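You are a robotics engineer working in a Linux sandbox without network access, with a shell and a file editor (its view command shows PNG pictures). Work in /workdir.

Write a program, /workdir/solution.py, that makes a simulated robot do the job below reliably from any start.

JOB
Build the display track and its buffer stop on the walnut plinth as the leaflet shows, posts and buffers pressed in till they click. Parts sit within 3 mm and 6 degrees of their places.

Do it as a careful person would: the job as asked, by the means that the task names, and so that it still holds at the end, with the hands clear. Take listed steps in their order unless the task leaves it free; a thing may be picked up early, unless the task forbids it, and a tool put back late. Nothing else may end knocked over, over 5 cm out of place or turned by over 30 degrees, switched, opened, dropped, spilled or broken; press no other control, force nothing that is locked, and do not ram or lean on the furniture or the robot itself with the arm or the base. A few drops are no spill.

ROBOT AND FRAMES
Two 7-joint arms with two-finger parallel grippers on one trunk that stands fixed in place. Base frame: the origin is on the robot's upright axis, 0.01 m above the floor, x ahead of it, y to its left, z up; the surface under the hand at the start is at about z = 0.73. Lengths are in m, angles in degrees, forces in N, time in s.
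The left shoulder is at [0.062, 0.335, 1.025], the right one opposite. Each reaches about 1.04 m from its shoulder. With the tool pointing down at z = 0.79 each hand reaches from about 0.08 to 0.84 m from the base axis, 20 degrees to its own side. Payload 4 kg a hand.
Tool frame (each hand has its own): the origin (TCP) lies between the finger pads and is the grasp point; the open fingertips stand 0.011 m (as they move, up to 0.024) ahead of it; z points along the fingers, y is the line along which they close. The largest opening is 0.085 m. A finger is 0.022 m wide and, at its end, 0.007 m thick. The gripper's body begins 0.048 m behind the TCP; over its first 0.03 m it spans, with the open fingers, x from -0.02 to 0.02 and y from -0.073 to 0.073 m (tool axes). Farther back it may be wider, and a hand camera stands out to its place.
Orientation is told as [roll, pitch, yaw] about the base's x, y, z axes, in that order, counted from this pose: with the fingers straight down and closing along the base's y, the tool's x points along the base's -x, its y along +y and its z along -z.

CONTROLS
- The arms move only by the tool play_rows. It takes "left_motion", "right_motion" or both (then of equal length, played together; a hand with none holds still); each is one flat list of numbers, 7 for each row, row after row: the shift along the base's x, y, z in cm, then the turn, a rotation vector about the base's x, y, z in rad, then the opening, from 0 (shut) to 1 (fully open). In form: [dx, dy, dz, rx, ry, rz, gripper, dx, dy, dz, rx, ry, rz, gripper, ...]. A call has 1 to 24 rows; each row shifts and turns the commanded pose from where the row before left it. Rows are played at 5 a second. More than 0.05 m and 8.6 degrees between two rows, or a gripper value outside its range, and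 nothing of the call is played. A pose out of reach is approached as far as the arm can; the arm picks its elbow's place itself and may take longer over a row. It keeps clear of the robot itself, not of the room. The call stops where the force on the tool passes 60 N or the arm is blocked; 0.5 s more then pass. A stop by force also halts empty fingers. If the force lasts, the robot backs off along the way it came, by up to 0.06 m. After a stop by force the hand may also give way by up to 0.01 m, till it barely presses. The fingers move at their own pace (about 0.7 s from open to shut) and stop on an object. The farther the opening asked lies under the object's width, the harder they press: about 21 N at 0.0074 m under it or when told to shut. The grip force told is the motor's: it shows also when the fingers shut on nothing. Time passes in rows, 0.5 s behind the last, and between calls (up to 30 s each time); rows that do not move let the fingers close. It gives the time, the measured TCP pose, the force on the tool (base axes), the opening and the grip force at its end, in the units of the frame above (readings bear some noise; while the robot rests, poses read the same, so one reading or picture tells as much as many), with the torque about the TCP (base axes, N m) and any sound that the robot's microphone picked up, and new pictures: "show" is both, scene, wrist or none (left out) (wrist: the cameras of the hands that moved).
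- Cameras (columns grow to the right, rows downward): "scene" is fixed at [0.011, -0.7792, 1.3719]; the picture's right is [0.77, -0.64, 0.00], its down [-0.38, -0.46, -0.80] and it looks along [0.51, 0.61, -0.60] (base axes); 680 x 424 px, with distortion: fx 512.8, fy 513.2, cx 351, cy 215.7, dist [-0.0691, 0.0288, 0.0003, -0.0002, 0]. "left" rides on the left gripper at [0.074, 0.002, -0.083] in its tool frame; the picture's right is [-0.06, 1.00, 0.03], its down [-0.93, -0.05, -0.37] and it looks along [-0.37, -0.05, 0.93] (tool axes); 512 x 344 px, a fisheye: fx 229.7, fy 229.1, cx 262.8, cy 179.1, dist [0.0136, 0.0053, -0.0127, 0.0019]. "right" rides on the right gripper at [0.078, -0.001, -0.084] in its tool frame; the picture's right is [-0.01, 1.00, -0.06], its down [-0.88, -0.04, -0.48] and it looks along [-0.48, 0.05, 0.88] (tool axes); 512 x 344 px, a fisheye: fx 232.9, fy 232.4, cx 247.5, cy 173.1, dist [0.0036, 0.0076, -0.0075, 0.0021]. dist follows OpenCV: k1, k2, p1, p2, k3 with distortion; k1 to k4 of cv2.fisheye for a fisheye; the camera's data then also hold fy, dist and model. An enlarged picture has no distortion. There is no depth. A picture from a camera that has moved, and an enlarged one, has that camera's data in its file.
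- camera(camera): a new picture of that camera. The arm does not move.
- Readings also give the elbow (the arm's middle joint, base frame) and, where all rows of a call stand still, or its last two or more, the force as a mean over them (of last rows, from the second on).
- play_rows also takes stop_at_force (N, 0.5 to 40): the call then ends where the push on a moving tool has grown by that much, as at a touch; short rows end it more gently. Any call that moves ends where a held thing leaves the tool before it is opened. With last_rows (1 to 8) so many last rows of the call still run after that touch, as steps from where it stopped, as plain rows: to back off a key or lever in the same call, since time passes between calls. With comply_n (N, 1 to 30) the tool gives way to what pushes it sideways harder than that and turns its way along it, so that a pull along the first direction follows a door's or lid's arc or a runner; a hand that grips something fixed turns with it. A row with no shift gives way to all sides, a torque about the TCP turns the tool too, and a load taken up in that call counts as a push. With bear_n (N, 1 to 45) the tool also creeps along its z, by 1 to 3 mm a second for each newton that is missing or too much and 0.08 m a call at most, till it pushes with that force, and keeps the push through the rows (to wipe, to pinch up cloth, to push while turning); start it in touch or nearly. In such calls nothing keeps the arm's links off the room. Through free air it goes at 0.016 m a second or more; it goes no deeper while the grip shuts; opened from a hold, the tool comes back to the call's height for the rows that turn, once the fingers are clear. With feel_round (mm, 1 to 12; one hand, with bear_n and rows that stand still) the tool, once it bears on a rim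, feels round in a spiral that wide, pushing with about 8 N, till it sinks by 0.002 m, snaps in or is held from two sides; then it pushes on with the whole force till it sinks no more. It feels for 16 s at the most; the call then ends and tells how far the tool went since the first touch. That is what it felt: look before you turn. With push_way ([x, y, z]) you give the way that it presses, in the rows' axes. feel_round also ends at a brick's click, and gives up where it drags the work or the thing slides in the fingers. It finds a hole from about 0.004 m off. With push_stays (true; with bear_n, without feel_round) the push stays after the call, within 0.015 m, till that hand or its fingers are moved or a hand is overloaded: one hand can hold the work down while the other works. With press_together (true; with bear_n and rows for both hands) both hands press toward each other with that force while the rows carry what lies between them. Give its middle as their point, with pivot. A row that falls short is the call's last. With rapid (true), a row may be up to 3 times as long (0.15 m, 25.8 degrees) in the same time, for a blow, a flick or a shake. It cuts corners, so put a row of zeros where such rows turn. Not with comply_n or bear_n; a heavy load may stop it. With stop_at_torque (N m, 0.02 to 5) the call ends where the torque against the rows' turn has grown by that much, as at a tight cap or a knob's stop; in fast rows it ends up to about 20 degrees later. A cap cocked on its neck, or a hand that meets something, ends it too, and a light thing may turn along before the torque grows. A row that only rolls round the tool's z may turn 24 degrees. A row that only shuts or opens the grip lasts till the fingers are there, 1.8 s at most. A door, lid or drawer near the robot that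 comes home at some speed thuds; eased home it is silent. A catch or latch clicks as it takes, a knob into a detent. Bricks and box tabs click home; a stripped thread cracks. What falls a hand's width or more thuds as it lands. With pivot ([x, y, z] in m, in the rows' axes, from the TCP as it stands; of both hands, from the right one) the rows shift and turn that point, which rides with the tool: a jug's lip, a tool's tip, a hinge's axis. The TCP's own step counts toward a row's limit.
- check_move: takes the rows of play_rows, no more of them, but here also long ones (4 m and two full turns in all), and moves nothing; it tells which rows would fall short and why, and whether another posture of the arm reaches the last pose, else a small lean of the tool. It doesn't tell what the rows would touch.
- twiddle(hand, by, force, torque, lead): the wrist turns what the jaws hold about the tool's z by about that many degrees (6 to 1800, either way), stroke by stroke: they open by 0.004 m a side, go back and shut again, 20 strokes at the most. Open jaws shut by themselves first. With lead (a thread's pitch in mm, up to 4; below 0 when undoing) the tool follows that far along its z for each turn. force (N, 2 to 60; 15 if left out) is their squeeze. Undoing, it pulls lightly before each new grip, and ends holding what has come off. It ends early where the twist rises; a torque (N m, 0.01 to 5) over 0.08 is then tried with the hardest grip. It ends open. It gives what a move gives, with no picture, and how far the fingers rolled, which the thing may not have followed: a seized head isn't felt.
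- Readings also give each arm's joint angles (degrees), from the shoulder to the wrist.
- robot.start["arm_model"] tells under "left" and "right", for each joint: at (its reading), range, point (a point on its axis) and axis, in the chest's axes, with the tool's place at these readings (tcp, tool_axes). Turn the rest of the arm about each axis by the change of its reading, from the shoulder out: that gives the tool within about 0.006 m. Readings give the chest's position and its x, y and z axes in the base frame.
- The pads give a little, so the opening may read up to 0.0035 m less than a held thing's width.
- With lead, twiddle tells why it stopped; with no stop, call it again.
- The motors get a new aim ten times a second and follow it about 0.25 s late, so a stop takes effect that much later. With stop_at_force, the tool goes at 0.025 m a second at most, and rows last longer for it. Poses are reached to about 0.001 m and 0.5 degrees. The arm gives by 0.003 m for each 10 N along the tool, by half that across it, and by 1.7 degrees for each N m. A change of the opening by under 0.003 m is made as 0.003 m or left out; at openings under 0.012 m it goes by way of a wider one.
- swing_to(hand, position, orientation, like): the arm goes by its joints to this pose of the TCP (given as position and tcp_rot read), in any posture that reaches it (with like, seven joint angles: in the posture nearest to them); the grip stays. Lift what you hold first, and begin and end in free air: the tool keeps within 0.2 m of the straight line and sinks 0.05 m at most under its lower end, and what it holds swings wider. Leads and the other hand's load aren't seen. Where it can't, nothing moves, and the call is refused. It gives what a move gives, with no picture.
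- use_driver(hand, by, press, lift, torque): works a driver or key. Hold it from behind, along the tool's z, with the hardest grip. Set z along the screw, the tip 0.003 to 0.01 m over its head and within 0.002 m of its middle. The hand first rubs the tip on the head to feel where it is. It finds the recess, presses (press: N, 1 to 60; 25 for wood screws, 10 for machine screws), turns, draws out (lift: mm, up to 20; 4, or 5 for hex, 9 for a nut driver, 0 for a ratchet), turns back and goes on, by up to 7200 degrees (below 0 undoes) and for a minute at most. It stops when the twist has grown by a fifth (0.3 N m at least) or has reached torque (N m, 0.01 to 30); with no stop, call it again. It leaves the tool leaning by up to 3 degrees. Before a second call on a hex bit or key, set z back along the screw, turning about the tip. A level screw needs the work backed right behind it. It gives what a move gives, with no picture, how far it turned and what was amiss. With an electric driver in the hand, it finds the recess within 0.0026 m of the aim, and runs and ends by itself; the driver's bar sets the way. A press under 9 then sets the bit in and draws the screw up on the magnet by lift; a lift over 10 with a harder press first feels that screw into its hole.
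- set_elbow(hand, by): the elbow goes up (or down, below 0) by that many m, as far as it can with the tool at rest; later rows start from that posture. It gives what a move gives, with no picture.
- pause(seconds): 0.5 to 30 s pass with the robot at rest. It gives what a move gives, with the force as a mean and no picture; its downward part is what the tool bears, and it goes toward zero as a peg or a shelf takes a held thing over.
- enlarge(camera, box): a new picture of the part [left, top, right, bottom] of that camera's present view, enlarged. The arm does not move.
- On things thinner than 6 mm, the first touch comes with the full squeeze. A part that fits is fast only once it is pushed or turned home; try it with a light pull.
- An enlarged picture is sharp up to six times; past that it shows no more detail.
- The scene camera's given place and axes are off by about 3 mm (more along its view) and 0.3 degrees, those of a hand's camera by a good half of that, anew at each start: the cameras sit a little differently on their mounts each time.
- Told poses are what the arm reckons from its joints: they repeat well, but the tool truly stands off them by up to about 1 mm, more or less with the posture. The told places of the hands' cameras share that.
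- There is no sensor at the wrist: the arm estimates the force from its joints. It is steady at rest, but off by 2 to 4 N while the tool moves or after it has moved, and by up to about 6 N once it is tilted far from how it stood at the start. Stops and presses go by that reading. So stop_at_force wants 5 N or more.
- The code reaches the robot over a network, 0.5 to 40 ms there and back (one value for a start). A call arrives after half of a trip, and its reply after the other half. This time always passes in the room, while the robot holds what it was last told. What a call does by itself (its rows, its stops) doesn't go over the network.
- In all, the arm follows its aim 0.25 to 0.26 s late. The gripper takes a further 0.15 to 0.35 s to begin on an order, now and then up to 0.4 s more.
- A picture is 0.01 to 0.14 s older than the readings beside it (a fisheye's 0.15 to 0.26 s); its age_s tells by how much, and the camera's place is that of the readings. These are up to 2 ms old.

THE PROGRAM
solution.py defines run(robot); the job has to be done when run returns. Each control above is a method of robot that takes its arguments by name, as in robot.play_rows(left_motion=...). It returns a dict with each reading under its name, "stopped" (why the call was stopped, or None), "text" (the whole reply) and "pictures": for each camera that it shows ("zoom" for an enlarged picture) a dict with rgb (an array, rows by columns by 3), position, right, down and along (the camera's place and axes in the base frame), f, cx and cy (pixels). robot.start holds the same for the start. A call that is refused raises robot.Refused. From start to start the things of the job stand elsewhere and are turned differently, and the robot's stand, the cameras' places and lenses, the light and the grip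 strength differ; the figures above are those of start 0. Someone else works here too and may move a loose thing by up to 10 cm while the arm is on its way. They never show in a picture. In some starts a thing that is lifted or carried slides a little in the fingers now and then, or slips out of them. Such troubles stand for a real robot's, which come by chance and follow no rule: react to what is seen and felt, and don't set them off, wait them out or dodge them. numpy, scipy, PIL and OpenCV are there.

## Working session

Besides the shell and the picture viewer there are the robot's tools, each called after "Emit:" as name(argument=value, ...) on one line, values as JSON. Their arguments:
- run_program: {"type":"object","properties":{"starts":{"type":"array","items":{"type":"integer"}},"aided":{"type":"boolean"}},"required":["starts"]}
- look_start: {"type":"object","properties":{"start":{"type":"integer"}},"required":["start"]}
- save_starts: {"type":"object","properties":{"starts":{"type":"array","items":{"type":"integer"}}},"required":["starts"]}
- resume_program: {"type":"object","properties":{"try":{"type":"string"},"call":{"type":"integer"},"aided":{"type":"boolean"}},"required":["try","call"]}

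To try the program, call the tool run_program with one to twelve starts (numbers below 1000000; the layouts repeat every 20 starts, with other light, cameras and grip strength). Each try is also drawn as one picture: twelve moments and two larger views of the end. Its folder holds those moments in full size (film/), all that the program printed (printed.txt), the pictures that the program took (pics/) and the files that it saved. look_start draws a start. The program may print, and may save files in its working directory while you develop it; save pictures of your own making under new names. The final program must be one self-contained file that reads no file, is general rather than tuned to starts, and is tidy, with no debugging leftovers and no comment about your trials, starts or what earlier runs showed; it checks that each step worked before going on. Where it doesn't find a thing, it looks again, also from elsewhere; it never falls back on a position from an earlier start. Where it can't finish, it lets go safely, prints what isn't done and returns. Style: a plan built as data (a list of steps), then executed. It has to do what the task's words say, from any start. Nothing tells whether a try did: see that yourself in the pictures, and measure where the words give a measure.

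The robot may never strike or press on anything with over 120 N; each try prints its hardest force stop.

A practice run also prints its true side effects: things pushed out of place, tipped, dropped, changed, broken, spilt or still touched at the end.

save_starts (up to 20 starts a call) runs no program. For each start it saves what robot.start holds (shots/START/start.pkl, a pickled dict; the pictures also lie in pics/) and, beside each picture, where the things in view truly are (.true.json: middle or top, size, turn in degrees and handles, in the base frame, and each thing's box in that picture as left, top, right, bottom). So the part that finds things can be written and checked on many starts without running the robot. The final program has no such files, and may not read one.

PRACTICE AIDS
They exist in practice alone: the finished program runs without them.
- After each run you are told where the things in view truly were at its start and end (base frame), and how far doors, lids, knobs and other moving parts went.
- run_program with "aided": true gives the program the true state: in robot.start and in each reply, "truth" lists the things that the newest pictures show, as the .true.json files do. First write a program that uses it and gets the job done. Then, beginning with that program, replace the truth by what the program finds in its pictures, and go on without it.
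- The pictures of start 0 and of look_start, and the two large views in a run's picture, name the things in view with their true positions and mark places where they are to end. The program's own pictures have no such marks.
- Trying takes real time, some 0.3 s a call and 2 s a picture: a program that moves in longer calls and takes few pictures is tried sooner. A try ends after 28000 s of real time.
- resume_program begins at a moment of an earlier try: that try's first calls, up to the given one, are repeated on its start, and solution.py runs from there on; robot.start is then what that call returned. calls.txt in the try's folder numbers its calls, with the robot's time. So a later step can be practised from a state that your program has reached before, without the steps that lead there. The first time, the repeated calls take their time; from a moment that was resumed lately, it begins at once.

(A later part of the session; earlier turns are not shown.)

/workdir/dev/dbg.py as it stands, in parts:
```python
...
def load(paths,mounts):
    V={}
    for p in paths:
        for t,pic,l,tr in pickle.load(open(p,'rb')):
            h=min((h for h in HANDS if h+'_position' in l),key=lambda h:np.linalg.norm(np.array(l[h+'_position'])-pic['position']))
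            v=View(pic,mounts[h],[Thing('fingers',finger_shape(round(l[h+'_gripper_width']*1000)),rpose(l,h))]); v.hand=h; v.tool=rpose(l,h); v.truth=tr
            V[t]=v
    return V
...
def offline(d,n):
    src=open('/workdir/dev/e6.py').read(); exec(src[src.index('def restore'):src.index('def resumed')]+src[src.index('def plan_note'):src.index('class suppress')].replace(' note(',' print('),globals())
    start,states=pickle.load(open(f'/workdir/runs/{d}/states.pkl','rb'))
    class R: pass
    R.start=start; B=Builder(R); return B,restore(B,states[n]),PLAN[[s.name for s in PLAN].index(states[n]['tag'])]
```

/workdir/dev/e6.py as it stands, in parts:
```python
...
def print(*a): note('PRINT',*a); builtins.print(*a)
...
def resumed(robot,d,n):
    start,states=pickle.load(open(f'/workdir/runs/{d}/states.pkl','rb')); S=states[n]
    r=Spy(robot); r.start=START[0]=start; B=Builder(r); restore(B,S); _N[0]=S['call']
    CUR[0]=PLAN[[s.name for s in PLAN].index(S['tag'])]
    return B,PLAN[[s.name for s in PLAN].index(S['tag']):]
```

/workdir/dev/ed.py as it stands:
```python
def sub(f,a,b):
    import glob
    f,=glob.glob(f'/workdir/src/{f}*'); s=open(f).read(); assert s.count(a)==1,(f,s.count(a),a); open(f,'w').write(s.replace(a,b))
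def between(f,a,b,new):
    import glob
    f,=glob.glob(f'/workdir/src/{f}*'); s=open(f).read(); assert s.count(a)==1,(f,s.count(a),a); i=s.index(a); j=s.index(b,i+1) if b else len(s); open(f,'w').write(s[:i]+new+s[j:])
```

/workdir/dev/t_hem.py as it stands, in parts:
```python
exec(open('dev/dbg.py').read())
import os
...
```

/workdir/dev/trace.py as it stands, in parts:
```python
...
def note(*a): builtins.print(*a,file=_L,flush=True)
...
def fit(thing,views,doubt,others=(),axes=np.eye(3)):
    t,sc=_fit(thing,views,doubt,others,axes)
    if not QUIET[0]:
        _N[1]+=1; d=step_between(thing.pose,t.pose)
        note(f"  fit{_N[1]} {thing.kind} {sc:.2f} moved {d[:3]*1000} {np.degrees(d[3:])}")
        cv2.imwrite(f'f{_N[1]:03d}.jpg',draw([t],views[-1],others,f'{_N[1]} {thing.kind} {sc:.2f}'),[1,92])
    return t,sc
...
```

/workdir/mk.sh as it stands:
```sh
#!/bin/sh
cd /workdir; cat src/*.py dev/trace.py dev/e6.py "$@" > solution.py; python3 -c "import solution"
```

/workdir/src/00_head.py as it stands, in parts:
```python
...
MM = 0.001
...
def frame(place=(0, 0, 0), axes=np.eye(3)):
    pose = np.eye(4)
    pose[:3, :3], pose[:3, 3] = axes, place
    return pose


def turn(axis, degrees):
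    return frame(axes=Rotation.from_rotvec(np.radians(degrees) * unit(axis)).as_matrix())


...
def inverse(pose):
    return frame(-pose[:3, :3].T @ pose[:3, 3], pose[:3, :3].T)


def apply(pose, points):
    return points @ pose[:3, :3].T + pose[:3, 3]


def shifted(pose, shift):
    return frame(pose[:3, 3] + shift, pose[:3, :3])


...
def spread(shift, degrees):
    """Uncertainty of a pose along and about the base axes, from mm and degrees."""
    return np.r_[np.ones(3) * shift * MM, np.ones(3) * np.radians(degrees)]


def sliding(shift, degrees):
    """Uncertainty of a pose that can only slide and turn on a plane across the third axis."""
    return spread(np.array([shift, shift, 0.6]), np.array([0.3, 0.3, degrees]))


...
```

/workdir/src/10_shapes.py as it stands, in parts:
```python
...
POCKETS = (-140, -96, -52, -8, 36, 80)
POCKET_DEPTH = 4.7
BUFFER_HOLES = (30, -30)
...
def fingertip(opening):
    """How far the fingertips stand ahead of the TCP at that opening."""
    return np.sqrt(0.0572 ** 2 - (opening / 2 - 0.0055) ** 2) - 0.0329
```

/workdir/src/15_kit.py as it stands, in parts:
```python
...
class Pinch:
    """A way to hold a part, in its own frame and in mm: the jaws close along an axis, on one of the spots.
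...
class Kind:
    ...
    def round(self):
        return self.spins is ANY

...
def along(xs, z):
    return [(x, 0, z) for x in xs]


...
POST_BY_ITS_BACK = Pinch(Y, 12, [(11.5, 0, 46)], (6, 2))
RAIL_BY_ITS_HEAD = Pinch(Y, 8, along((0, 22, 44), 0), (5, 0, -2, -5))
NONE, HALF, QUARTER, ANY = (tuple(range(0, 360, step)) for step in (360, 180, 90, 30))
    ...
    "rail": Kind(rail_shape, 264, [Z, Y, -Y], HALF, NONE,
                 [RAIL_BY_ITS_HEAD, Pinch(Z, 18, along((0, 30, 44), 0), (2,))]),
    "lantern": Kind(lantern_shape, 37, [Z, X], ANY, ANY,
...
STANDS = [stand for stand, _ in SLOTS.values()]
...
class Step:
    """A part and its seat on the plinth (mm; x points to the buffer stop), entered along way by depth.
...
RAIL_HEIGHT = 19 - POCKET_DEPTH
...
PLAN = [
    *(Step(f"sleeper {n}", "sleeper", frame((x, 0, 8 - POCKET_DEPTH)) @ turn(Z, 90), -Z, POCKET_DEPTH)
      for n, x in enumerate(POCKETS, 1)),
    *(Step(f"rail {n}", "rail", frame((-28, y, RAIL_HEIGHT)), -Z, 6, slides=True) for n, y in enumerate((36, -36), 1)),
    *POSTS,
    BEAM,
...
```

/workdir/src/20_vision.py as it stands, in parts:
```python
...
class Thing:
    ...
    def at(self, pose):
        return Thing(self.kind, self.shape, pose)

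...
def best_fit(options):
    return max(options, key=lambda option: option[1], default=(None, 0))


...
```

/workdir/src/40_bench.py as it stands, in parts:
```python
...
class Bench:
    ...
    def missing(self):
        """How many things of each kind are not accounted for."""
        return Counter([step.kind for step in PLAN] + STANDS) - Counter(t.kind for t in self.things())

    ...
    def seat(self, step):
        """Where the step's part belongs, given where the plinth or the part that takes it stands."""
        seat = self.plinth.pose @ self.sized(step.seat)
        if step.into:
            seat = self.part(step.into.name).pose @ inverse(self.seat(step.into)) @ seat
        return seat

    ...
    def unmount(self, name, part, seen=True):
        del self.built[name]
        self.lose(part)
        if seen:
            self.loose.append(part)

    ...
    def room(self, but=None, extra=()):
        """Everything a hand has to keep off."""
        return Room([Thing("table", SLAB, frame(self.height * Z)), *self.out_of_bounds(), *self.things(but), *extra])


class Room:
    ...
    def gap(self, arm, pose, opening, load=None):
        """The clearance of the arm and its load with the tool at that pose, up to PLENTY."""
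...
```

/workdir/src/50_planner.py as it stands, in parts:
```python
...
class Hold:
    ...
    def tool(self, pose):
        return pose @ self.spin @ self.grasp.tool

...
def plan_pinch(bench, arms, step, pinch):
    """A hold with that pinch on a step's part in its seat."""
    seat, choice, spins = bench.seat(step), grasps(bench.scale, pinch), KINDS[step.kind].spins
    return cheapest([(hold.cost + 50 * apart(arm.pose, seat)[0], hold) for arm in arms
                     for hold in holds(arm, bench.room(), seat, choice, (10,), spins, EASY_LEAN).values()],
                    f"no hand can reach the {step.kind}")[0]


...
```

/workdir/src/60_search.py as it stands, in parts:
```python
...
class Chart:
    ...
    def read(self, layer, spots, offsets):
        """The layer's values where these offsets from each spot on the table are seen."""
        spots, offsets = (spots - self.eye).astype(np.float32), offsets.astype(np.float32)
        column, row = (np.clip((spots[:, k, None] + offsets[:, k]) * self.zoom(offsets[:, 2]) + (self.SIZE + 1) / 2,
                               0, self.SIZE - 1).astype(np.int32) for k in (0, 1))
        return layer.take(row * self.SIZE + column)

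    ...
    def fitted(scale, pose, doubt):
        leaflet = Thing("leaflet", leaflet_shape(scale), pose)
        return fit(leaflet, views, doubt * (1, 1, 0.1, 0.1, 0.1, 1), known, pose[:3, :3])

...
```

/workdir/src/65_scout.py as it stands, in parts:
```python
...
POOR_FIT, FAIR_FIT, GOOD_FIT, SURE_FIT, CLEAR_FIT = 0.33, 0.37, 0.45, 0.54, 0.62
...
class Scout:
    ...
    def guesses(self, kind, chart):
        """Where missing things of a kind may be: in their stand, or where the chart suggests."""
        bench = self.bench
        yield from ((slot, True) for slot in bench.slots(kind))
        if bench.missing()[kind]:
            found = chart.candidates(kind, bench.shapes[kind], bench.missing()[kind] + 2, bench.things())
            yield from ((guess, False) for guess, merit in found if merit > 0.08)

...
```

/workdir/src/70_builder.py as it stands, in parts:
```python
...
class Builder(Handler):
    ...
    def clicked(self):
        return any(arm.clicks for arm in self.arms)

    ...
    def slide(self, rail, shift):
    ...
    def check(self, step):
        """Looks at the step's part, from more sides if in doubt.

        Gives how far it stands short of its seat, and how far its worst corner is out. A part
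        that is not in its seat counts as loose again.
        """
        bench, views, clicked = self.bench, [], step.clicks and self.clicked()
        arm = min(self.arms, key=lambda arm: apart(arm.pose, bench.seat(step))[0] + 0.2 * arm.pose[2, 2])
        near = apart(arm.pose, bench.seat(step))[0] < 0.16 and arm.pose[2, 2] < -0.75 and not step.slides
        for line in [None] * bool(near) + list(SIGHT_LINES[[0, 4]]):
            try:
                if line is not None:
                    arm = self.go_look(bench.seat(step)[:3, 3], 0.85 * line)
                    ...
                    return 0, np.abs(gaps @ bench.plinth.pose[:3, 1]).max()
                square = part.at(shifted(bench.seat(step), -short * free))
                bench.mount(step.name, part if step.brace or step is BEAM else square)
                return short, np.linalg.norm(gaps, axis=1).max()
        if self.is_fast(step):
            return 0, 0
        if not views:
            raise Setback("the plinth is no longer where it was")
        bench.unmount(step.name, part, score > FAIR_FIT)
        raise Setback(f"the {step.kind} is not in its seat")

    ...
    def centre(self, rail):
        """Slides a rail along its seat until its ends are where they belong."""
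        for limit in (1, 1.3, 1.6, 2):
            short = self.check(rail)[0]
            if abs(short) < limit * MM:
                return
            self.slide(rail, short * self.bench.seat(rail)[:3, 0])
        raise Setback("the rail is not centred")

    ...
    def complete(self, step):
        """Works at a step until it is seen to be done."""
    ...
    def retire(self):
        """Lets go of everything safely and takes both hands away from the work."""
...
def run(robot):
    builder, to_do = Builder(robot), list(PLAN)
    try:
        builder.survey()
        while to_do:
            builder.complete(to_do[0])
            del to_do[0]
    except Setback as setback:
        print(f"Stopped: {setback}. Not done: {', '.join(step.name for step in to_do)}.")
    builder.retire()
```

View /tmp/m215.png

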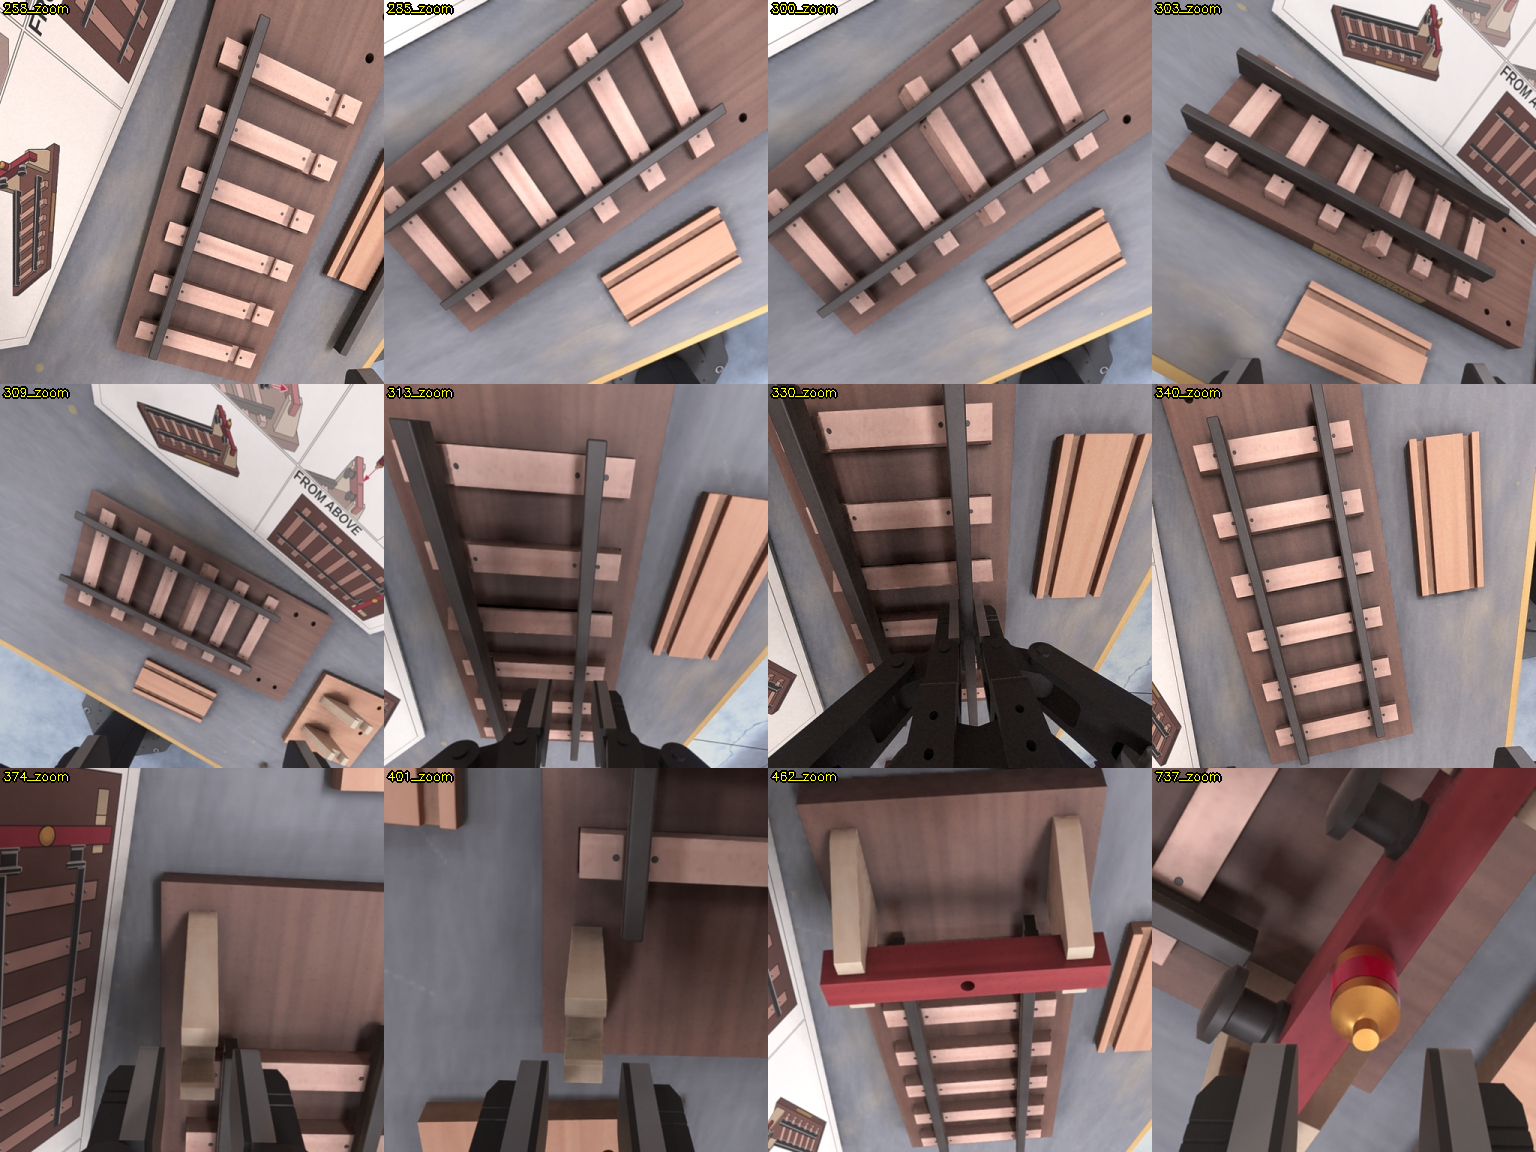

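```bash
cd /workdir && grep -n "class Step" -A62 src/15_kit.py | cut -d- -f2-; sed -n '/class Builder/,/def press/p' src/70_builder.py; sed -n '/def find_work/,/^    def [a-z]*_parts/p' src/65_scout.py; grep -n "SIGHT_LINES =" -A3 src/*.py; sed -n '/    def watch/,/^$/p;/    def go_look/,/^$/p' src/65_scout.py; sed -n 1,30p src/00_head.py
```

```text
102:class Step:
    """A part and its seat on the plinth (mm; x points to the buffer stop), entered along way by depth.

    Some parts may be let go with that much leeway, and worked home from there. Some click home,
    some sit in another part, and some are free to slide along their seat. Some are pushed in
    against the other hand, which braces at that point of the seat's frame; the post that this
    strains is then pressed down again.
    """
    name: str
    kind: str
    seat: np.ndarray
    way: np.ndarray
    depth: float
    leeway: float = 0
    clicks: bool = False
    into: "Step" = None
    slides: bool = False
    brace: tuple = ()
    strains: "Step" = None


RAIL_HEIGHT = 19 - POCKET_DEPTH
POSTS = [Step(f"post {n}", "post", frame((134, y, 0)), -Z, 9, 5, clicks=True) for n, y in enumerate((52, -52), 1)]
BEAM = Step("beam", "beam", frame((124, 0, 59)) @ turn(Z, 90), -Z, 18, 5)
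PLAN = [
    *(Step(f"sleeper {n}", "sleeper", frame((x, 0, 8 - POCKET_DEPTH)) @ turn(Z, 90), -Z, POCKET_DEPTH)
      for n, x in enumerate(POCKETS, 1)),
    *(Step(f"rail {n}", "rail", frame((-28, y, RAIL_HEIGHT)), -Z, 6, slides=True) for n, y in enumerate((36, -36), 1)),
    *POSTS,
    BEAM,
    *(Step(f"buffer {n}", "buffer", frame((117, y, 59)) @ turn(Y, -90), X, 9, 5,
           clicks=True, into=BEAM, brace=(0, -y / 10, -14), strains=POSTS[n - 1])
      for n, y in enumerate(BUFFER_HOLES, 1)),
    Step("lantern", "lantern", frame((124, 0, 70)), -Z, 9, into=BEAM),
]
BUFFER_STOP = PLAN[PLAN.index(POSTS[0]):]


class Builder(Handler):
    """Does the leaflet's steps."""

    def clicked(self):
        return any(arm.clicks for arm in self.arms)

    def is_fast(self, step):
        """Whether the step's part has just clicked home or holds others, so that it is not to be taken out again."""
        holds_others = any(later.into is step and later.name in self.bench.built for later in PLAN)
        return holds_others or step.clicks and self.clicked()

    def watch(self, arm, step):
        """Measures the work round the step's seat; gives the picture, which shows the arm's load too."""
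        bench, other = self.bench, self.other(arm)
        seated = bench.seated(step)
        corners = np.vstack([thing.corners for thing in (seated, *arm.carried(arm.pose))])
        view = arm.look(np.vstack([around(corners, 12 * MM), around(seated.place, (42 if step.into else 65) * MM)]))
        screens = bench.loose + other.body(other.pose, other.width)
        screens += arm.carried(arm.pose) or [seated, bench.part(step.name)]
        stop = {each.name: bench.part(each.name) for each in BUFFER_STOP if each.name in bench.built}
        work = (refit(bench.work(but=[step.name]), [view], [sliding(2, 0.7), sliding(6, 2)], screens)
                or refit(bench.work(but=[step.name, *stop]), [view], [sliding(2, 0.7)], [*screens, *stop.values()]))
        if work:
            bench.plinth.pose = work.pose
        host = step.into and refit(bench.part(step.into.name), [view], [spread(0.7, 0.7), sliding(3, 2)],
                                   screens + bench.parts(but=step.into.name))
        if host:
            bench.mount(step.into.name, host)
        elif not work:
            raise Setback("the plinth is no longer where it was")
        return view

    def take_aim(self, arm, step, from_aside=False):
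        """Measures the seat and the load; with the other hand's camera too, where one view is not enough."""
        views = [self.watch(arm, step)]
        if from_aside:
            with suppress(Setback):
                views.append(self.look_from_aside(arm))
        self.see_load(arm, views)

    def lower(self, insertion):
        """Lowers the load into its seat, pressing firmly if it has to click; tells whether it went in."""
        arm, step = insertion.arm, insertion.step
        insertion.line_up()
        for radius in WIGGLES:
            insertion.wiggle(radius, 2 * MM)
            insertion.go_to(-4 * MM, 2 * MM, stop_at_force=7)
            for force, least in PRESSES:
                if step.clicks and not self.clicked() and insertion.sunk > least:
                    bear(arm, -Z, force, arm.pose[:3, 3], insertion.short)
            if step.clicks and not self.clicked():
                self.take_aim(arm, step, from_aside=True)
            if self.clicked() or insertion.short < (1.5 + step.leeway) * MM:
                return True
        return False

    def helpers(self, step):
        """The arm that has to hold against the step's push, if any does, with its tool pose."""
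        if not step.brace:
            return {}
        bench, way = self.bench, self.bench.way(step)
        arm = max(self.arms, key=lambda arm: arm.side * way[1])
        return {arm: plan_brace(arm, bench.room(), bench.back(step), way)}

    @contextmanager
    def braced(self, arm, point, way):
        """Keeps the arm's shut fingertips at a point, to take a push along that way."""
        self.shut(arm)
        tool = plan_brace(arm, self.room_for(arm), point, way)
        self.travel(arm, shifted(backed(tool, 20 * MM), 8 * MM * way))
        arm.move(shifted(tool, 8 * MM * way), stride=10 * MM)
        arm.nudge(shifted(tool, 0.5 * MM * way), stride=2 * MM, stop_at_force=8, rest=0)
        try:
            yield
        finally:
            aside = shifted(arm.aim, 15 * MM * way)
            arm.move(aside, backed(aside), stride=8 * MM, rest=0)

    def push_in(self, insertion):
        """Feels for the hole with a buffer's peg and drives it in against the other hand; tells whether it went in."""
        arm, step, level = insertion.arm, insertion.step, insertion.tool(0)[2, 3]
        with self.braced(self.other(arm), self.bench.back(step), insertion.way):
            for (aside, up), enough in zip(FEELS, np.linspace(CHAMFER / 3, 0, len(FEELS))):
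                insertion.line_up(aside * insertion.sideways + (level + up - insertion.tool(0)[2, 3]) * Z)
                insertion.go_to(insertion.depth - 3.5 * MM, MM)
                self.take_aim(arm, step)
                note("peg in", insertion.sunk * 1000)
                if insertion.sunk > enough and self.drive(insertion):
                    return True
                insertion.go_to(insertion.depth + 8 * MM, 4 * MM)
        return False

    def drive(self, insertion):
        """Pushes ever harder, until the load clicks or is deep enough to be let go; tells whether it is in its hole."""
        arm, step, grip = insertion.arm, insertion.step, insertion.arm.load.place
        for force, least, enough in DRIVES:
            bear(arm, insertion.way, force, self.bench.seated(step).place, insertion.short + MM, self.other(arm))
            if self.clicked():
                break
            self.take_aim(arm, step)
            note("peg in", insertion.sunk * 1000, "slid", np.linalg.norm(arm.load.place - grip) * 1000)
            if insertion.sunk < least * MM:
                return False
            if insertion.sunk > enough * MM or np.linalg.norm(arm.load.place - grip) > 3 * MM:
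                break
        return True

    def insert(self, step, hold):
        """Brings the load into its seat and lets go. One that slips on its way in may well be in."""
        arm, insertion = hold.arm, Insertion(self.bench, step, hold)
        enter = self.push_in if step.brace else self.lower
        self.travel(arm, shifted(insertion.tool(insertion.depth + 7 * MM), 18 * MM * Z))
        self.take_aim(arm, step)
        arm.clicks = self.other(arm).clicks = 0
        for retry in range(3):
            arm.move(insertion.tool(insertion.depth + 7 * MM), stride=10 * MM)
            self.take_aim(arm, step, from_aside=retry > 0 or step.clicks)
            try:
                entered = enter(insertion)
            except Setback as setback:
                note("caught", setback)
                entered = self.clicked() or not arm.load or insertion.sunk > CHAMFER
            if entered:
                self.bench.mount(step.name, self.bench.seated(step))
                return self.let_go(arm, hold.opening)
            insertion.go_to(insertion.depth + 3 * MM, 5 * MM)
        raise Setback(f"the {step.kind} does not go into its seat")

    def press(self, post, spot=POST_TOP, force=FIRM, slant=0.0):
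    def find_work(self):
        """Finds the plinth again, with all that is built on it."""
        bench = self.bench
        for line in SIGHT_LINES[:3]:
            arm, work = self.go_look(bench.plinth.place, line), bench.work()
            options = [fit(work, [arm.look(around(work.corners, 20 * MM))], sliding(6, 2), bench.loose)]
            if options[0][1] < SURE_FIT:
                chart = Chart(arm.look(), bench.table, [*bench.fixtures.values(), *bench.loose])
                for guess, _ in chart.candidates("plinth", bench.plinth.shape, 3):
                    view = arm.look(around(guess.corners, 30 * MM))
                    options += [fit(work.at(guess.pose @ turn(Z, spin)), [view], sliding(10, 3), bench.loose)
                                for spin in HALF]
            work, score = best_fit(options)
            if score > GOOD_FIT:
                bench.plinth.pose = work.pose
                return
        raise Setback("the plinth was not found")


src/65_scout.py:11:SIGHT_LINES = np.array([(0.03, 0, 0.33), (-0.1, 0.1, 0.27), (-0.1, -0.1, 0.27), (0.1, 0.05, 0.25), (-0.16, 0, 0.22)])
src/65_scout.py-12-
src/65_scout.py-13-
src/65_scout.py-14-def refit(thing, views, doubts, others=(), axes=np.eye(3)):
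    def go_look(self, target, offset):
        arm, tool = plan_vantage(self.arms, self.bench.room(), target, offset)
        self.park(self.other(arm))
        self.travel(arm, tool)
        arm.set_jaws(FULL_OPENING)
        return arm

"""Builds the display track and its buffer stop on the walnut plinth.

The hand cameras find every part by fitting its edges to enlarged pictures.
PLAN lists the leaflet's steps; each one is fetched, fitted and then checked.
"""
import itertools
from collections import Counter
from contextlib import contextmanager, suppress
from copy import copy
from dataclasses import dataclass, field, replace
from functools import lru_cache, partial

import cv2
import numpy as np
from scipy.linalg import eigvalsh
from scipy.spatial import ConvexHull
from scipy.spatial.distance import cdist
from scipy.spatial.transform import Rotation
from scipy.stats import qmc

MM = 0.001
HANDS = ("left", "right")
X, Y, Z = np.eye(3)


class Setback(Exception):
    """One attempt at a step did not work; the step may be tried again. It uses up that many of the step's tries."""

    def __init__(self, complaint, tries=1):
        super().__init__(complaint)
```

```bash
cd /workdir && grep -h "^seen rail" runs/0[678]*/trace.txt | awk '{print $(NF-2)}' | python3 -c "
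import sys,numpy as np
v=np.array([float(x) for x in sys.stdin]); print(len(v),np.sum(abs(v)>1),np.sum(abs(v)>2),np.sum(abs(v)>3), np.sort(v[abs(v)>1.5]))"; cat > /tmp/t.py <<'X'
exec(open('dev/dbg.py').read())
states=pickle.load(open('runs/077_start175/states.pkl','rb'))[1]
n=[s['tag'] for s in states].index('post 1')
B,b,step=offline('077_start175',n)
for rail in PLAN[6:8]:
  for arm in B.arms:
    h=plan_pinch(b,[arm],rail,RAIL_BY_ITS_HEAD); T=h.tool(b.seat(rail))
    print(rail.name,h.arm.hand,apply(inverse(b.plinth.pose)@T,np.array([0,0,fingertip(.008)]))*1000/b.scale,[round(b.room().gap(h.arm,shifted(T,k*MM*b.seat(rail)[:3,0]),h.opening)*1000,1) for k in (-7,-3,0,3,7)])
X
python3 /tmp/t.py
```

```text
113 4 3 1 [-4.9 -2.7  2.2]
rail 1 left [-25.5   36.     9.96] [np.float64(-1.2), np.float64(0.9), np.float64(2.8), np.float64(1.6), np.float64(0.3)]
rail 1 right [-30.5   36.     9.96] [np.float64(1.3), np.float64(3.2), np.float64(2.1), np.float64(-0.9), np.float64(-3.4)]
rail 2 left [-25.5  -36.     9.96] [np.float64(-1.2), np.float64(0.9), np.float64(2.8), np.float64(1.6), np.float64(0.3)]
rail 2 right [-30.5  -36.     9.96] [np.float64(1.3), np.float64(3.2), np.float64(2.1), np.float64(-0.9), np.float64(-3.4)]
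```

```bash
cd /workdir && grep -n "PLAN" src/*.py | cut -c1-170; grep -n "class Step" -B2 src/15_kit.py; cat > /tmp/e.py <<'X'
exec(open('/workdir/dev/ed.py').read())
sub('15','RAIL_BY_ITS_HEAD = Pinch(Y, 8, along((0, 22, 44), 0), (5, 0, -2, -5))','RAIL_BY_ITS_HEAD = Pinch(Y, 8, along((0, 22, 44), 0), (-1, -3))')
sub('15','[RAIL_BY_ITS_HEAD, Pinch(Z, 18, along((0, 30, 44), 0), (2,))]','[Pinch(Y, 8, along((0, 22, 44), 0), (5, 0, -2, -5)),\n                  Pinch(Z, 18, along((0, 30, 44), 0), (2,))]')
between('15','POSTS = [Step',None,'''SLEEPERS = [Step(f"sleeper {n}", "sleeper", frame((x, 0, 8 - POCKET_DEPTH)) @ turn(Z, 90), -Z, POCKET_DEPTH)
            for n, x in enumerate(POCKETS, 1)]
RAILS = [Step(f"rail {n}", "rail", frame((-28, y, RAIL_HEIGHT)), -Z, 6, slides=True)
         for n, y in enumerate((36, -36), 1)]
POSTS = [Step(f"post {n}", "post", frame((134, y, 0)), -Z, 9, 5, clicks=True) for n, y in enumerate((52, -52), 1)]
BEAM = Step("beam", "beam", frame((124, 0, 59)) @ turn(Z, 90), -Z, 18, 5)
BUFFERS = [Step(f"buffer {n}", "buffer", frame((117, y, 59)) @ turn(Y, -90), X, 9, 5,
                clicks=True, into=BEAM, brace=(0, -y / 10, -14), strains=POSTS[n - 1])
           for n, y in enumerate(BUFFER_HOLES, 1)]
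LANTERN = Step("lantern", "lantern", frame((124, 0, 70)), -Z, 9, into=BEAM)
BUFFER_STOP = [*POSTS, BEAM, *BUFFERS, LANTERN]

# Rails can slide while other parts are fitted. A step that comes up again is checked, and put right if need be.
PLAN = [*SLEEPERS, *RAILS, RAILS[0], *BUFFER_STOP, *RAILS]


''')
sub('40','Counter([step.kind for step in PLAN] + STANDS)','Counter([step.kind for step in set(PLAN)] + STANDS)')
sub('70','''        bench.unmount(step.name, part, score > FAIR_FIT)
''','''        if step not in RAILS or BEAM.name not in bench.built:
            bench.unmount(step.name, part, score > FAIR_FIT)
''')
sub('70','''        that is not in its seat counts as loose again.''','''        that is not in its seat counts as loose again, unless it is a rail under the beam.''')
sub('70','for limit in (1, 1.3, 1.6, 2):','for limit in (1.5, 1.5, 1.8, 2.1):')
sub('70','''        print(f"Stopped: {setback}. Not done: {', '.join(step.name for step in to_do)}.")''','''        print(f"Stopped: {setback}. Not done: {', '.join(step.name for step in dict.fromkeys(to_do))}.")''')
X
tail -8 src/15_kit.py; python3 /tmp/e.py; python3 /tmp/t.py
```

```text
src/00_head.py:4:PLAN lists the leaflet's steps; each one is fetched, fitted and then checked.
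src/15_kit.py:126:PLAN = [
src/15_kit.py:137:BUFFER_STOP = PLAN[PLAN.index(POSTS[0]):]
src/40_bench.py:50:        return Counter([step.kind for step in PLAN] + STANDS) - Counter(t.kind for t in self.things())
src/70_builder.py:259:        holds_others = any(later.into is step and later.name in self.bench.built for later in PLAN)
src/70_builder.py:556:    builder, to_do = Builder(robot), list(PLAN)
100-
101-@dataclass(frozen=True, eq=False)
102:class Step:
    *(Step(f"buffer {n}", "buffer", frame((117, y, 59)) @ turn(Y, -90), X, 9, 5,
           clicks=True, into=BEAM, brace=(0, -y / 10, -14), strains=POSTS[n - 1])
      for n, y in enumerate(BUFFER_HOLES, 1)),
    Step("lantern", "lantern", frame((124, 0, 70)), -Z, 9, into=BEAM),
]
BUFFER_STOP = PLAN[PLAN.index(POSTS[0]):]


rail 1 left [-28.    36.    15.29] [np.float64(3.8), np.float64(3.8), np.float64(3.8), np.float64(3.8), np.float64(3.8)]
rail 1 right [-28.    36.    15.29] [np.float64(3.8), np.float64(3.8), np.float64(3.8), np.float64(3.8), np.float64(3.8)]
rail 2 left [-28.   -36.    15.29] [np.float64(3.8), np.float64(3.8), np.float64(3.8), np.float64(3.8), np.float64(3.8)]
rail 2 right [-28.   -36.    15.29] [np.float64(3.8), np.float64(3.8), np.float64(3.8), np.float64(3.8), np.float64(3.8)]
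```

```bash
cd /workdir && grep -n "^RAILS\|^SLEEPERS\|^BUFFERS\|^LANTERN" src/*.py | cut -c1-60; grep "STEP lantern" runs/087_start211/trace.txt; cat > /tmp/res.py <<'X'
def run(robot):
    B,steps=resumed(robot,'087_start211',[s['tag'] for s in pickle.load(open('/workdir/runs/087_start211/states.pkl','rb'))[1]].index('lantern'))
    try:
        for s in steps: B.complete(s)
        for rail,k in zip(RAILS*4,(4,-4,-7,7,-12,11,-18,-2.5)):
            note('MISPLACE',rail.name,k); B.slide(rail,k*MM*B.bench.seat(rail)[:3,0]); B.complete(rail)
        B.retire()
    except Exception as e: note(traceback.format_exc()); print("CRASH",repr(e)[:200])
X
./mk.sh /tmp/res.py && echo ok
```

```text
src/15_kit.py:125:SLEEPERS = [Step(f"sleeper {n}", "sleeper"
src/15_kit.py:127:RAILS = [Step(f"rail {n}", "rail", frame((
src/15_kit.py:131:BUFFERS = [Step(f"buffer {n}", "buffer", f
src/15_kit.py:134:LANTERN = Step("lantern", "lantern", frame
STEP lantern call 519 state 13 cpu 76 rss 314 missing {}
ok
```

Emit:
resume_program(try="087_start211", call=519)

```text
start 211: the program ran to its end; ended at 1047 s after 213 calls; force stops 0; side effects: none; picture: runs/093_start211/film.png
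truly, at the start (base frame, m): walnut track plinth middle [0.51, -0.052, 0.751], turned -100.0 degrees; oak sleeper middle [0.472, 0.272, 0.749], turned -97.0 degrees; oak sleeper middle [0.421, 0.357, 0.749], turned 147.0 degrees; oak sleeper middle [0.518, 0.39, 0.749], turned -146.0 degrees; oak sleeper middle [0.589, 0.175, 0.749], turned -134.0 degrees; oak sleeper middle [0.723, 0.185, 0.749], turned 85.0 degrees; oak sleeper middle [0.741, 0.351, 0.749], turned -105.0 degrees; black rail middle [0.313, -0.068, 0.75], turned 76.0 degrees; black rail middle [0.404, -0.016, 0.756], turned -101.0 degrees; red stop beam middle [0.318, -0.381, 0.748], turned 46.0 degrees; brass stop lantern middle [0.424, -0.44, 0.76], turned -155.0 degrees; buffer stop post middle [0.446, -0.294, 0.788], turned 86.0 degrees; buffer stop post middle [0.506, -0.299, 0.788], turned 86.0 degrees; black buffer middle [0.33, -0.224, 0.749], turned 115.0 degrees; black buffer middle [0.392, -0.258, 0.749], turned -46.0 degrees; buffer parts holder middle [0.474, -0.327, 0.749], turned -94.0 degrees
truly, at the end (base frame, m): walnut track plinth middle [0.509, -0.053, 0.751], turned -100.0 degrees; oak sleeper middle [0.519, 0.003, 0.765], turned -100.0 degrees; oak sleeper middle [0.535, 0.096, 0.765], turned -100.0 degrees; oak sleeper middle [0.527, 0.05, 0.765], turned -100.0 degrees; oak sleeper middle [0.503, -0.091, 0.765], turned -100.0 degrees; oak sleeper middle [0.495, -0.137, 0.765], turned 80.0 degrees; oak sleeper middle [0.511, -0.044, 0.765], turned -100.0 degrees; black rail middle [0.558, 0.0, 0.777], turned 80.0 degrees; black rail middle [0.476, -0.017, 0.777], turned -100.0 degrees; red stop beam middle [0.486, -0.184, 0.825], turned 170.0 degrees; brass stop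 lantern middle [0.486, -0.185, 0.847], turned 135.0 degrees; buffer stop post middle [0.429, -0.185, 0.792], turned -100.0 degrees; buffer stop post middle [0.54, -0.204, 0.792], turned -100.0 degrees; black buffer middle [0.456, -0.167, 0.825], turned -9.0 degrees; black buffer middle [0.52, -0.178, 0.825], turned 170.0 degrees; black pin cap middle [0.472, 0.518, 0.748], turned -109.0 degrees
```

```bash
cd /workdir && d=$(ls -d runs/* | tail -1); echo $d; grep -E "^(STEP|MISPLACE|seen|PRINT)|fit[0-9]* rail" $d/trace.txt | cut -c1-130
```

```text
runs/093_start211
STEP lantern call 519 state 0 cpu 1 rss 123 missing {}
seen lantern [0.3  0.3  0.19] [0.28 0.16 0.  ] short 0.0 off 0.5
STEP rail 1 call 538 state 1 cpu 15 rss 159 missing {}
  fit13 rail 0.77 moved [-0.13  0.14 -0.33] [ 0.11 -0.24 -0.15]
  fit14 rail 0.77 moved [-0.13  0.11 -0.65] [ 0.11 -0.57 -0.16]
seen rail 1 [-0.08 -0.15 -0.65] [ 0.54  0.2  -0.15] short 0.1 off 0.6
STEP rail 2 call 542 state 2 cpu 16 rss 193 missing {}
  fit16 rail 0.76 moved [-0.14  0.24 -0.46] [ 0.33  0.05 -0.23]
  fit17 rail 0.76 moved [-0.25  0.01 -0.88] [ 0.65  0.22 -0.26]
seen rail 2 [ 0.03 -0.25 -0.87] [-0.33  0.6  -0.26] short -0.1 off 1.0
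MISPLACE rail 1 4
STEP rail 1 call 555 state 3 cpu 18 rss 193 missing {}
  fit19 rail 0.70 moved [-0.5  -1.03 -0.3 ] [-1.12  0.45 -0.05]
  fit20 rail 0.73 moved [-0.62 -1.44 -0.55] [-0.96  0.6  -0.08]
seen rail 1 [ 1.53 -0.36 -0.54] [-0.43 -1.05 -0.08] short -1.5 off 2.2
MISPLACE rail 2 -4
STEP rail 2 call 569 state 4 cpu 20 rss 193 missing {}
  fit22 rail 0.39 moved [-0.1   0.1  -0.02] [ 0.16  0.37 -0.27]
  fit23 rail 0.77 moved [ 0.01  1.66 -0.76] [ 2.26  0.61 -0.47]
seen rail 2 [-1.64 -0.28 -0.77] [-1.    2.12 -0.49] short 1.6 off 4.7
  fit25 rail 0.42 moved [-0.29 -0.21 -0.55] [ 0.05  1.09 -0.28]
  fit26 rail 0.75 moved [ 0.36  4.32 -0.6 ] [ 0.26  2.35 -0.3 ]
seen rail 2 [-4.32 -0.39 -0.6 ] [-2.36 -0.16 -0.29] short 4.3 off 1.5
  fit28 rail 0.78 moved [-0.48 -0.04 -0.41] [ 0.01  0.37 -0.15]
  fit29 rail 0.79 moved [-0.67 -0.31 -0.73] [ 0.39  1.08 -0.17]
seen rail 2 [ 0.42 -0.6  -0.73] [-1.13  0.19 -0.17] short -0.4 off 1.2
MISPLACE rail 1 -7
STEP rail 1 call 600 state 5 cpu 24 rss 193 missing {}
  fit31 rail 0.40 moved [-0.3   0.17 -0.11] [ 0.19  0.1  -0.17]
  fit32 rail 0.77 moved [-0.14  1.72 -0.55] [ 2.16  0.31 -0.33]
seen rail 1 [-1.66 -0.43 -0.56] [-0.68  2.07 -0.34] short 1.6 off 4.7
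  fit34 rail 0.65 moved [ 0.79  3.57 -1.4 ] [ 0.1   0.85 -0.09]
  fit35 rail 0.74 moved [ 0.71  4.21 -1.45] [ 0.2   2.16 -0.14]
seen rail 1 [-4.26 -0.02 -1.46] [-2.16 -0.17 -0.15] short 4.3 off 0.8
  fit37 rail 0.74 moved [-0.38  0.04 -0.35] [ 0.04  0.04 -0.15]
  fit38 rail 0.76 moved [-0.49 -0.15 -0.64] [ 0.23  0.   -0.16]
seen rail 1 [ 0.23 -0.45 -0.64] [-0.04  0.22 -0.16] short -0.2 off 0.9
MISPLACE rail 2 7
STEP rail 2 call 631 state 6 cpu 29 rss 193 missing {}
  fit40 rail 0.44 moved [-0.24 -0.48 -0.32] [-0.45  0.33 -0.11]
  fit41 rail 0.77 moved [-0.72 -3.25 -0.99] [-2.65  0.53  0.13]
seen rail 2 [ 3.33 -0.14 -0.98] [-0.07 -2.7   0.13] short -3.2 off 5.7
  fit43 rail 0.47 moved [ 0.03 -0.17 -0.98] [-0.04  1.14 -0.27]
  fit44 rail 0.78 moved [-1.23 -5.8  -0.93] [ 0.2   2.79 -0.31]
seen rail 2 [ 5.93 -0.22 -0.92] [-2.78 -0.29 -0.31] short -5.9 off 1.5
  fit46 rail 0.78 moved [-0.16 -0.39 -0.52] [-0.35  0.32 -0.22]
  fit47 rail 0.79 moved [-0.3  -0.68 -0.89] [-0.08  0.72 -0.25]
seen rail 2 [ 0.72 -0.17 -0.89] [-0.7  -0.2  -0.25] short -0.7 off 0.9
MISPLACE rail 1 -12
STEP rail 1 call 662 state 7 cpu 33 rss 193 missing {}
  fit49 rail 0.40 moved [ 0.18  0.29 -0.23] [ 0.34 -0.17 -0.14]
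  fit50 rail 0.40 moved [ 0.16  0.37 -0.68] [ 0.5  -0.23 -0.18]
seen rail 1 [-0.39  0.1  -0.68] [ 0.14  0.54 -0.18] short 0.4 off 0.9
MISPLACE rail 2 11
STEP rail 2 call 676 state 8 cpu 35 rss 193 missing {}
  fit52 rail 0.43 moved [-0.68 -0.53 -0.25] [-0.57  0.59 -0.14]
  fit53 rail 0.52 moved [-0.85 -0.99  0.32] [-0.57  1.66 -0.11]
seen rail 2 [ 1.12 -0.66  0.32] [-1.53 -0.85 -0.11] short -1.1 off 2.8
  fit55 rail 0.46 moved [-0.06 -0.29 -1.14] [ 0.01  1.12 -0.27]
  fit56 rail 0.49 moved [-0.36 -0.35 -1.14] [ 0.32  2.94 -0.27]
seen rail 2 [ 0.41 -0.29 -1.14] [-2.95 -0.19 -0.27] short -0.4 off 1.5
MISPLACE rail 1 -18
STEP rail 1 call 693 state 9 cpu 38 rss 193 missing {}
  fit58 rail 0.36 moved [ 0.26  0.11 -0.05] [ 0.14 -0.14 -0.09]
  fit59 rail 0.38 moved [ 0.42  0.8  -0.25] [ 0.69 -0.46 -0.14]
seen rail 1 [-0.86  0.28 -0.25] [ 0.34  0.76 -0.13] short 0.8 off 1.8
MISPLACE rail 2 -2.5
STEP rail 2 call 707 state 10 cpu 39 rss 200 missing {}
  fit61 rail 0.50 moved [-0.73 -0.57 -0.27] [-0.64  0.46 -0.02]
  fit62 rail 0.75 moved [-1.59 -3.94 -1.12] [-3.27  2.14  0.24]
seen rail 2 [ 4.16 -0.88 -1.11] [-1.55 -3.58  0.27] short -4.0 off 7.9
  fit64 rail 0.46 moved [-0.7  -0.68 -0.5 ] [-0.    1.18 -0.17]
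  fit65 rail 0.76 moved [-2.16 -7.65 -0.54] [ 0.26  2.9  -0.21]
seen rail 2 [ 7.91 -0.82 -0.53] [-2.9  -0.25 -0.21] short -7.9 off 1.8
  fit67 rail 0.77 moved [-0.38 -0.26 -0.41] [-0.21  0.33  0.04]
  fit68 rail 0.79 moved [-0.54 -0.56 -0.7 ] [0.12 0.89 0.01]
seen rail 2 [ 0.65 -0.44 -0.7 ] [-0.9  -0.04  0.01] short -0.6 off 0.6
```

```bash
cd /workdir; grep -n "^def spread" -A16 src/*.py | cut -d- -f3-; grep -n "^def best_fit" -A4 src/*.py| cut -d- -f3-; sed -n '/^def refit/,/^$/p' src/65_scout.py; grep -n "_FIT *=\|FAIR_FIT, " src/*.py;  sed -n '/^def fit/,/^def /p' src/20_vision.py; sed -n '/    def check(self, step)/,/def check_facing/p' src/70_builder.py
```

```text
src/00_head.py:94:def spread(shift, degrees):
    """Uncertainty of a pose along and about the base axes, from mm and degrees."""
    return np.r_[np.ones(3) * shift * MM, np.ones(3) * np.radians(degrees)]


def sliding(shift, degrees):
    """Uncertainty of a pose that can only slide and turn on a plane across the third axis."""
    return spread(np.array([shift, shift, 0.6]), np.array([0.3, 0.3, degrees]))


def around(points, margin):
    return np.vstack([points + side * margin for side in (X, -X, Y, -Y)])


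def thinned(rows, count):
    return np.asarray(rows)[np.linspace(0, len(rows) - 1, min(count, len(rows))).astype(int)]

src/20_vision.py:208:def best_fit(options):
    return max(options, key=lambda option: option[1], default=(None, 0))


def best_few(options):
def refit(thing, views, doubts, others=(), axes=np.eye(3)):
    """The thing, expected about there, fitted with ever wider doubts until it sits well on its edges; or None."""
    best, bar = None, FAIR_FIT
    for doubt in doubts:
        seen, score = fit(thing, views, doubt, others, axes)
        if score > bar:
            best, bar = seen, score
        if bar > CLEAR_FIT:
            break
        bar += 0.05
    return best

src/65_scout.py:10:POOR_FIT, FAIR_FIT, GOOD_FIT, SURE_FIT, CLEAR_FIT = 0.33, 0.37, 0.45, 0.54, 0.62
def fit(thing, views, doubt, others=(), axes=np.eye(3)):
    """The thing moved onto its edges in the views, and a score from 0 to 1.

    doubt is the uncertainty of its pose, along and about the given axes. The score is made of the
    share of all edges found, and the share found of those that pin down its loosest motion.
    """
    radius = np.linalg.norm(thing.corners - thing.middle, axis=1).max()
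    reach = 2 * np.hypot(doubt[:3].max(), radius * doubt[3:].max())
    basis = np.kron(np.eye(2), axes)

    def refine(thing, moved, spans):
        centre = thing.middle
        probes = Probes.joined([probe(thing, view, spans[0], others) for view in views])
        if len(probes.points) < 20:
            return thing, 0.0
        rates = motion_rates(probes, centre) @ basis
        steps = settle(probes, rates, doubt, spans[0] / 4, 60 if spans[0] == reach else 1, -moved)
        things = [thing.at(stepped(frame(centre), basis @ step) @ frame(-centre) @ thing.pose) for step in steps]
        if spans[1:]:
            return best_fit(refine(thing, moved + step, spans[1:]) for thing, step in zip(things, steps))
        met = probes.match(rates @ steps[0], 0.3 * MM)[1] * probes.shares
        share = met.sum() / probes.shares.sum()
        rates = rates / np.repeat((1, radius), 3)
        weakest = eigvalsh(rates.T * met @ rates + 0.5 * share * np.eye(6),
                           rates.T * probes.shares @ rates + 0.5 * np.eye(6))[0]
        things[0].dbg = share, weakest
        return things[0], (share + weakest) / 2 - 0.004 * np.sum(((moved + steps[0]) / doubt) ** 2)

    return refine(thing, np.zeros(6), (reach, reach / 3, min(reach / 4, 1.2 * MM)))


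def calibrate(plinth, scale, views):
    def check(self, step):
        """Looks at the step's part, from more sides if in doubt.

        Gives how far it stands short of its seat, and how far its worst corner is out. A part
        that is not in its seat counts as loose again, unless it is a rail under the beam.
        """
        bench, views, clicked = self.bench, [], step.clicks and self.clicked()
        arm = min(self.arms, key=lambda arm: apart(arm.pose, bench.seat(step))[0] + 0.2 * arm.pose[2, 2])
        near = apart(arm.pose, bench.seat(step))[0] < 0.16 and arm.pose[2, 2] < -0.75 and not step.slides
        for line in [None] * bool(near) + list(SIGHT_LINES[[0, 4]]):
            try:
                if line is not None:
                    arm = self.go_look(bench.seat(step)[:3, 3], 0.85 * line)
                views.append(self.watch(arm, step))
            except Setback:
                continue
            others = [bench.plinth, *bench.loose, *bench.parts(but=step.name)]
            part, score = best_fit(fit(bench.seated(step, short * MM), views, spread(doubt, doubt), others)
                                   for short in (range(0, 9, 2) if step.leeway and not clicked else [0])
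                                   for doubt in ((1, 3) if views[1:] or step.slides or step.leeway else (1,)))
            gaps = bench.seated(step).corners - part.corners
            gaps -= np.outer(np.minimum(gaps @ bench.way(step), 0), bench.way(step))
            free = bench.seat(step)[:3, 0] if step.slides else bench.way(step) * (step.leeway > 0)
            short = np.mean(gaps @ free)
            off = np.linalg.norm(gaps - short * free, axis=1).max()
            note("seen", step.name, ps(inverse(bench.seat(step)) @ part.pose), f"short {short * 1000:.1f} off {off * 1000:.1f}")
            if score > FAIR_FIT and off < TOLERANCE + step.leeway * MM:
                if clicked:
                    return 0, np.abs(gaps @ bench.plinth.pose[:3, 1]).max()
                square = part.at(shifted(bench.seat(step), -short * free))
                bench.mount(step.name, part if step.brace or step is BEAM else square)
                return short, np.linalg.norm(gaps, axis=1).max()
        if self.is_fast(step):
            return 0, 0
        if not views:
            raise Setback("the plinth is no longer where it was")
        if step not in RAILS or BEAM.name not in bench.built:
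            bench.unmount(step.name, part, score > FAIR_FIT)
        raise Setback(f"the {step.kind} is not in its seat")

    def check_facing(self):
```

```bash
cd /workdir && cat > /tmp/e.py <<'X'
exec(open('/workdir/dev/ed.py').read())
sub('70','''    def check(self, step):
''','''    def guesses(self, step, views, others):
        """Where the step's part may stand: slid along its seat, short of it, or right in it."""
        seated = self.bench.seated(step)
        if step.slides:
            slid = [seated.at(seated.pose @ frame(shift * MM * X)) for shift in range(-30, 31, 5)]
            return [best_fit(fit(guess, views, sliding(2, 0.3), others) for guess in slid)[0]]
        if step.leeway and not (step.clicks and self.clicked()):
            return [self.bench.seated(step, short * MM) for short in range(0, 9, 2)]
        return [seated]

    def check(self, step):
''')
sub('70','''            part, score = best_fit(fit(bench.seated(step, short * MM), views, spread(doubt, doubt), others)
                                   for short in (range(0, 9, 2) if step.leeway and not clicked else [0])
''','''            part, score = best_fit(fit(guess, views, spread(doubt, doubt), others)
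                                   for guess in self.guesses(step, views, others)
''')
X
python3 /tmp/e.py; sed -i 's/(4,-4,-7,7,-12,11,-18,-2.5)/(4,-4,-7,7,-12,11,-22,-2.5)/' /tmp/res.py; ./mk.sh /tmp/res.py && echo ok
```

```text
ok
```

Emit:
resume_program(try="087_start211", call=519)

```text
start 211: the program ran to its end; ended at 1117 s after 254 calls; force stops 0; side effects: none; picture: runs/094_start211/film.png
truly, at the start (base frame, m): walnut track plinth middle [0.51, -0.052, 0.751], turned -100.0 degrees; oak sleeper middle [0.472, 0.272, 0.749], turned -97.0 degrees; oak sleeper middle [0.421, 0.357, 0.749], turned 147.0 degrees; oak sleeper middle [0.518, 0.39, 0.749], turned -146.0 degrees; oak sleeper middle [0.589, 0.175, 0.749], turned -134.0 degrees; oak sleeper middle [0.723, 0.185, 0.749], turned 85.0 degrees; oak sleeper middle [0.741, 0.351, 0.749], turned -105.0 degrees; black rail middle [0.313, -0.068, 0.75], turned 76.0 degrees; black rail middle [0.404, -0.016, 0.756], turned -101.0 degrees; red stop beam middle [0.318, -0.381, 0.748], turned 46.0 degrees; brass stop lantern middle [0.424, -0.44, 0.76], turned -155.0 degrees; buffer stop post middle [0.446, -0.294, 0.788], turned 86.0 degrees; buffer stop post middle [0.506, -0.299, 0.788], turned 86.0 degrees; black buffer middle [0.33, -0.224, 0.749], turned 115.0 degrees; black buffer middle [0.392, -0.258, 0.749], turned -46.0 degrees; buffer parts holder middle [0.474, -0.327, 0.749], turned -94.0 degrees
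truly, at the end (base frame, m): walnut track plinth middle [0.509, -0.053, 0.751], turned -100.0 degrees; oak sleeper middle [0.519, 0.002, 0.765], turned -100.0 degrees; oak sleeper middle [0.535, 0.096, 0.765], turned -100.0 degrees; oak sleeper middle [0.527, 0.049, 0.765], turned -100.0 degrees; oak sleeper middle [0.503, -0.091, 0.765], turned -100.0 degrees; oak sleeper middle [0.494, -0.138, 0.765], turned 80.0 degrees; oak sleeper middle [0.511, -0.045, 0.765], turned -100.0 degrees; black rail middle [0.553, -0.031, 0.777], turned 80.0 degrees; black rail middle [0.476, -0.016, 0.777], turned -100.0 degrees; red stop beam middle [0.486, -0.184, 0.825], turned 170.0 degrees; brass stop lantern middle [0.486, -0.185, 0.847], turned 135.0 degrees; buffer stop post middle [0.429, -0.185, 0.792], turned -100.0 degrees; buffer stop post middle [0.54, -0.204, 0.792], turned -100.0 degrees; black buffer middle [0.456, -0.167, 0.825], turned -9.0 degrees; black buffer middle [0.52, -0.178, 0.825], turned 170.0 degrees; black pin cap middle [0.472, 0.518, 0.748], turned -109.0 degrees
```

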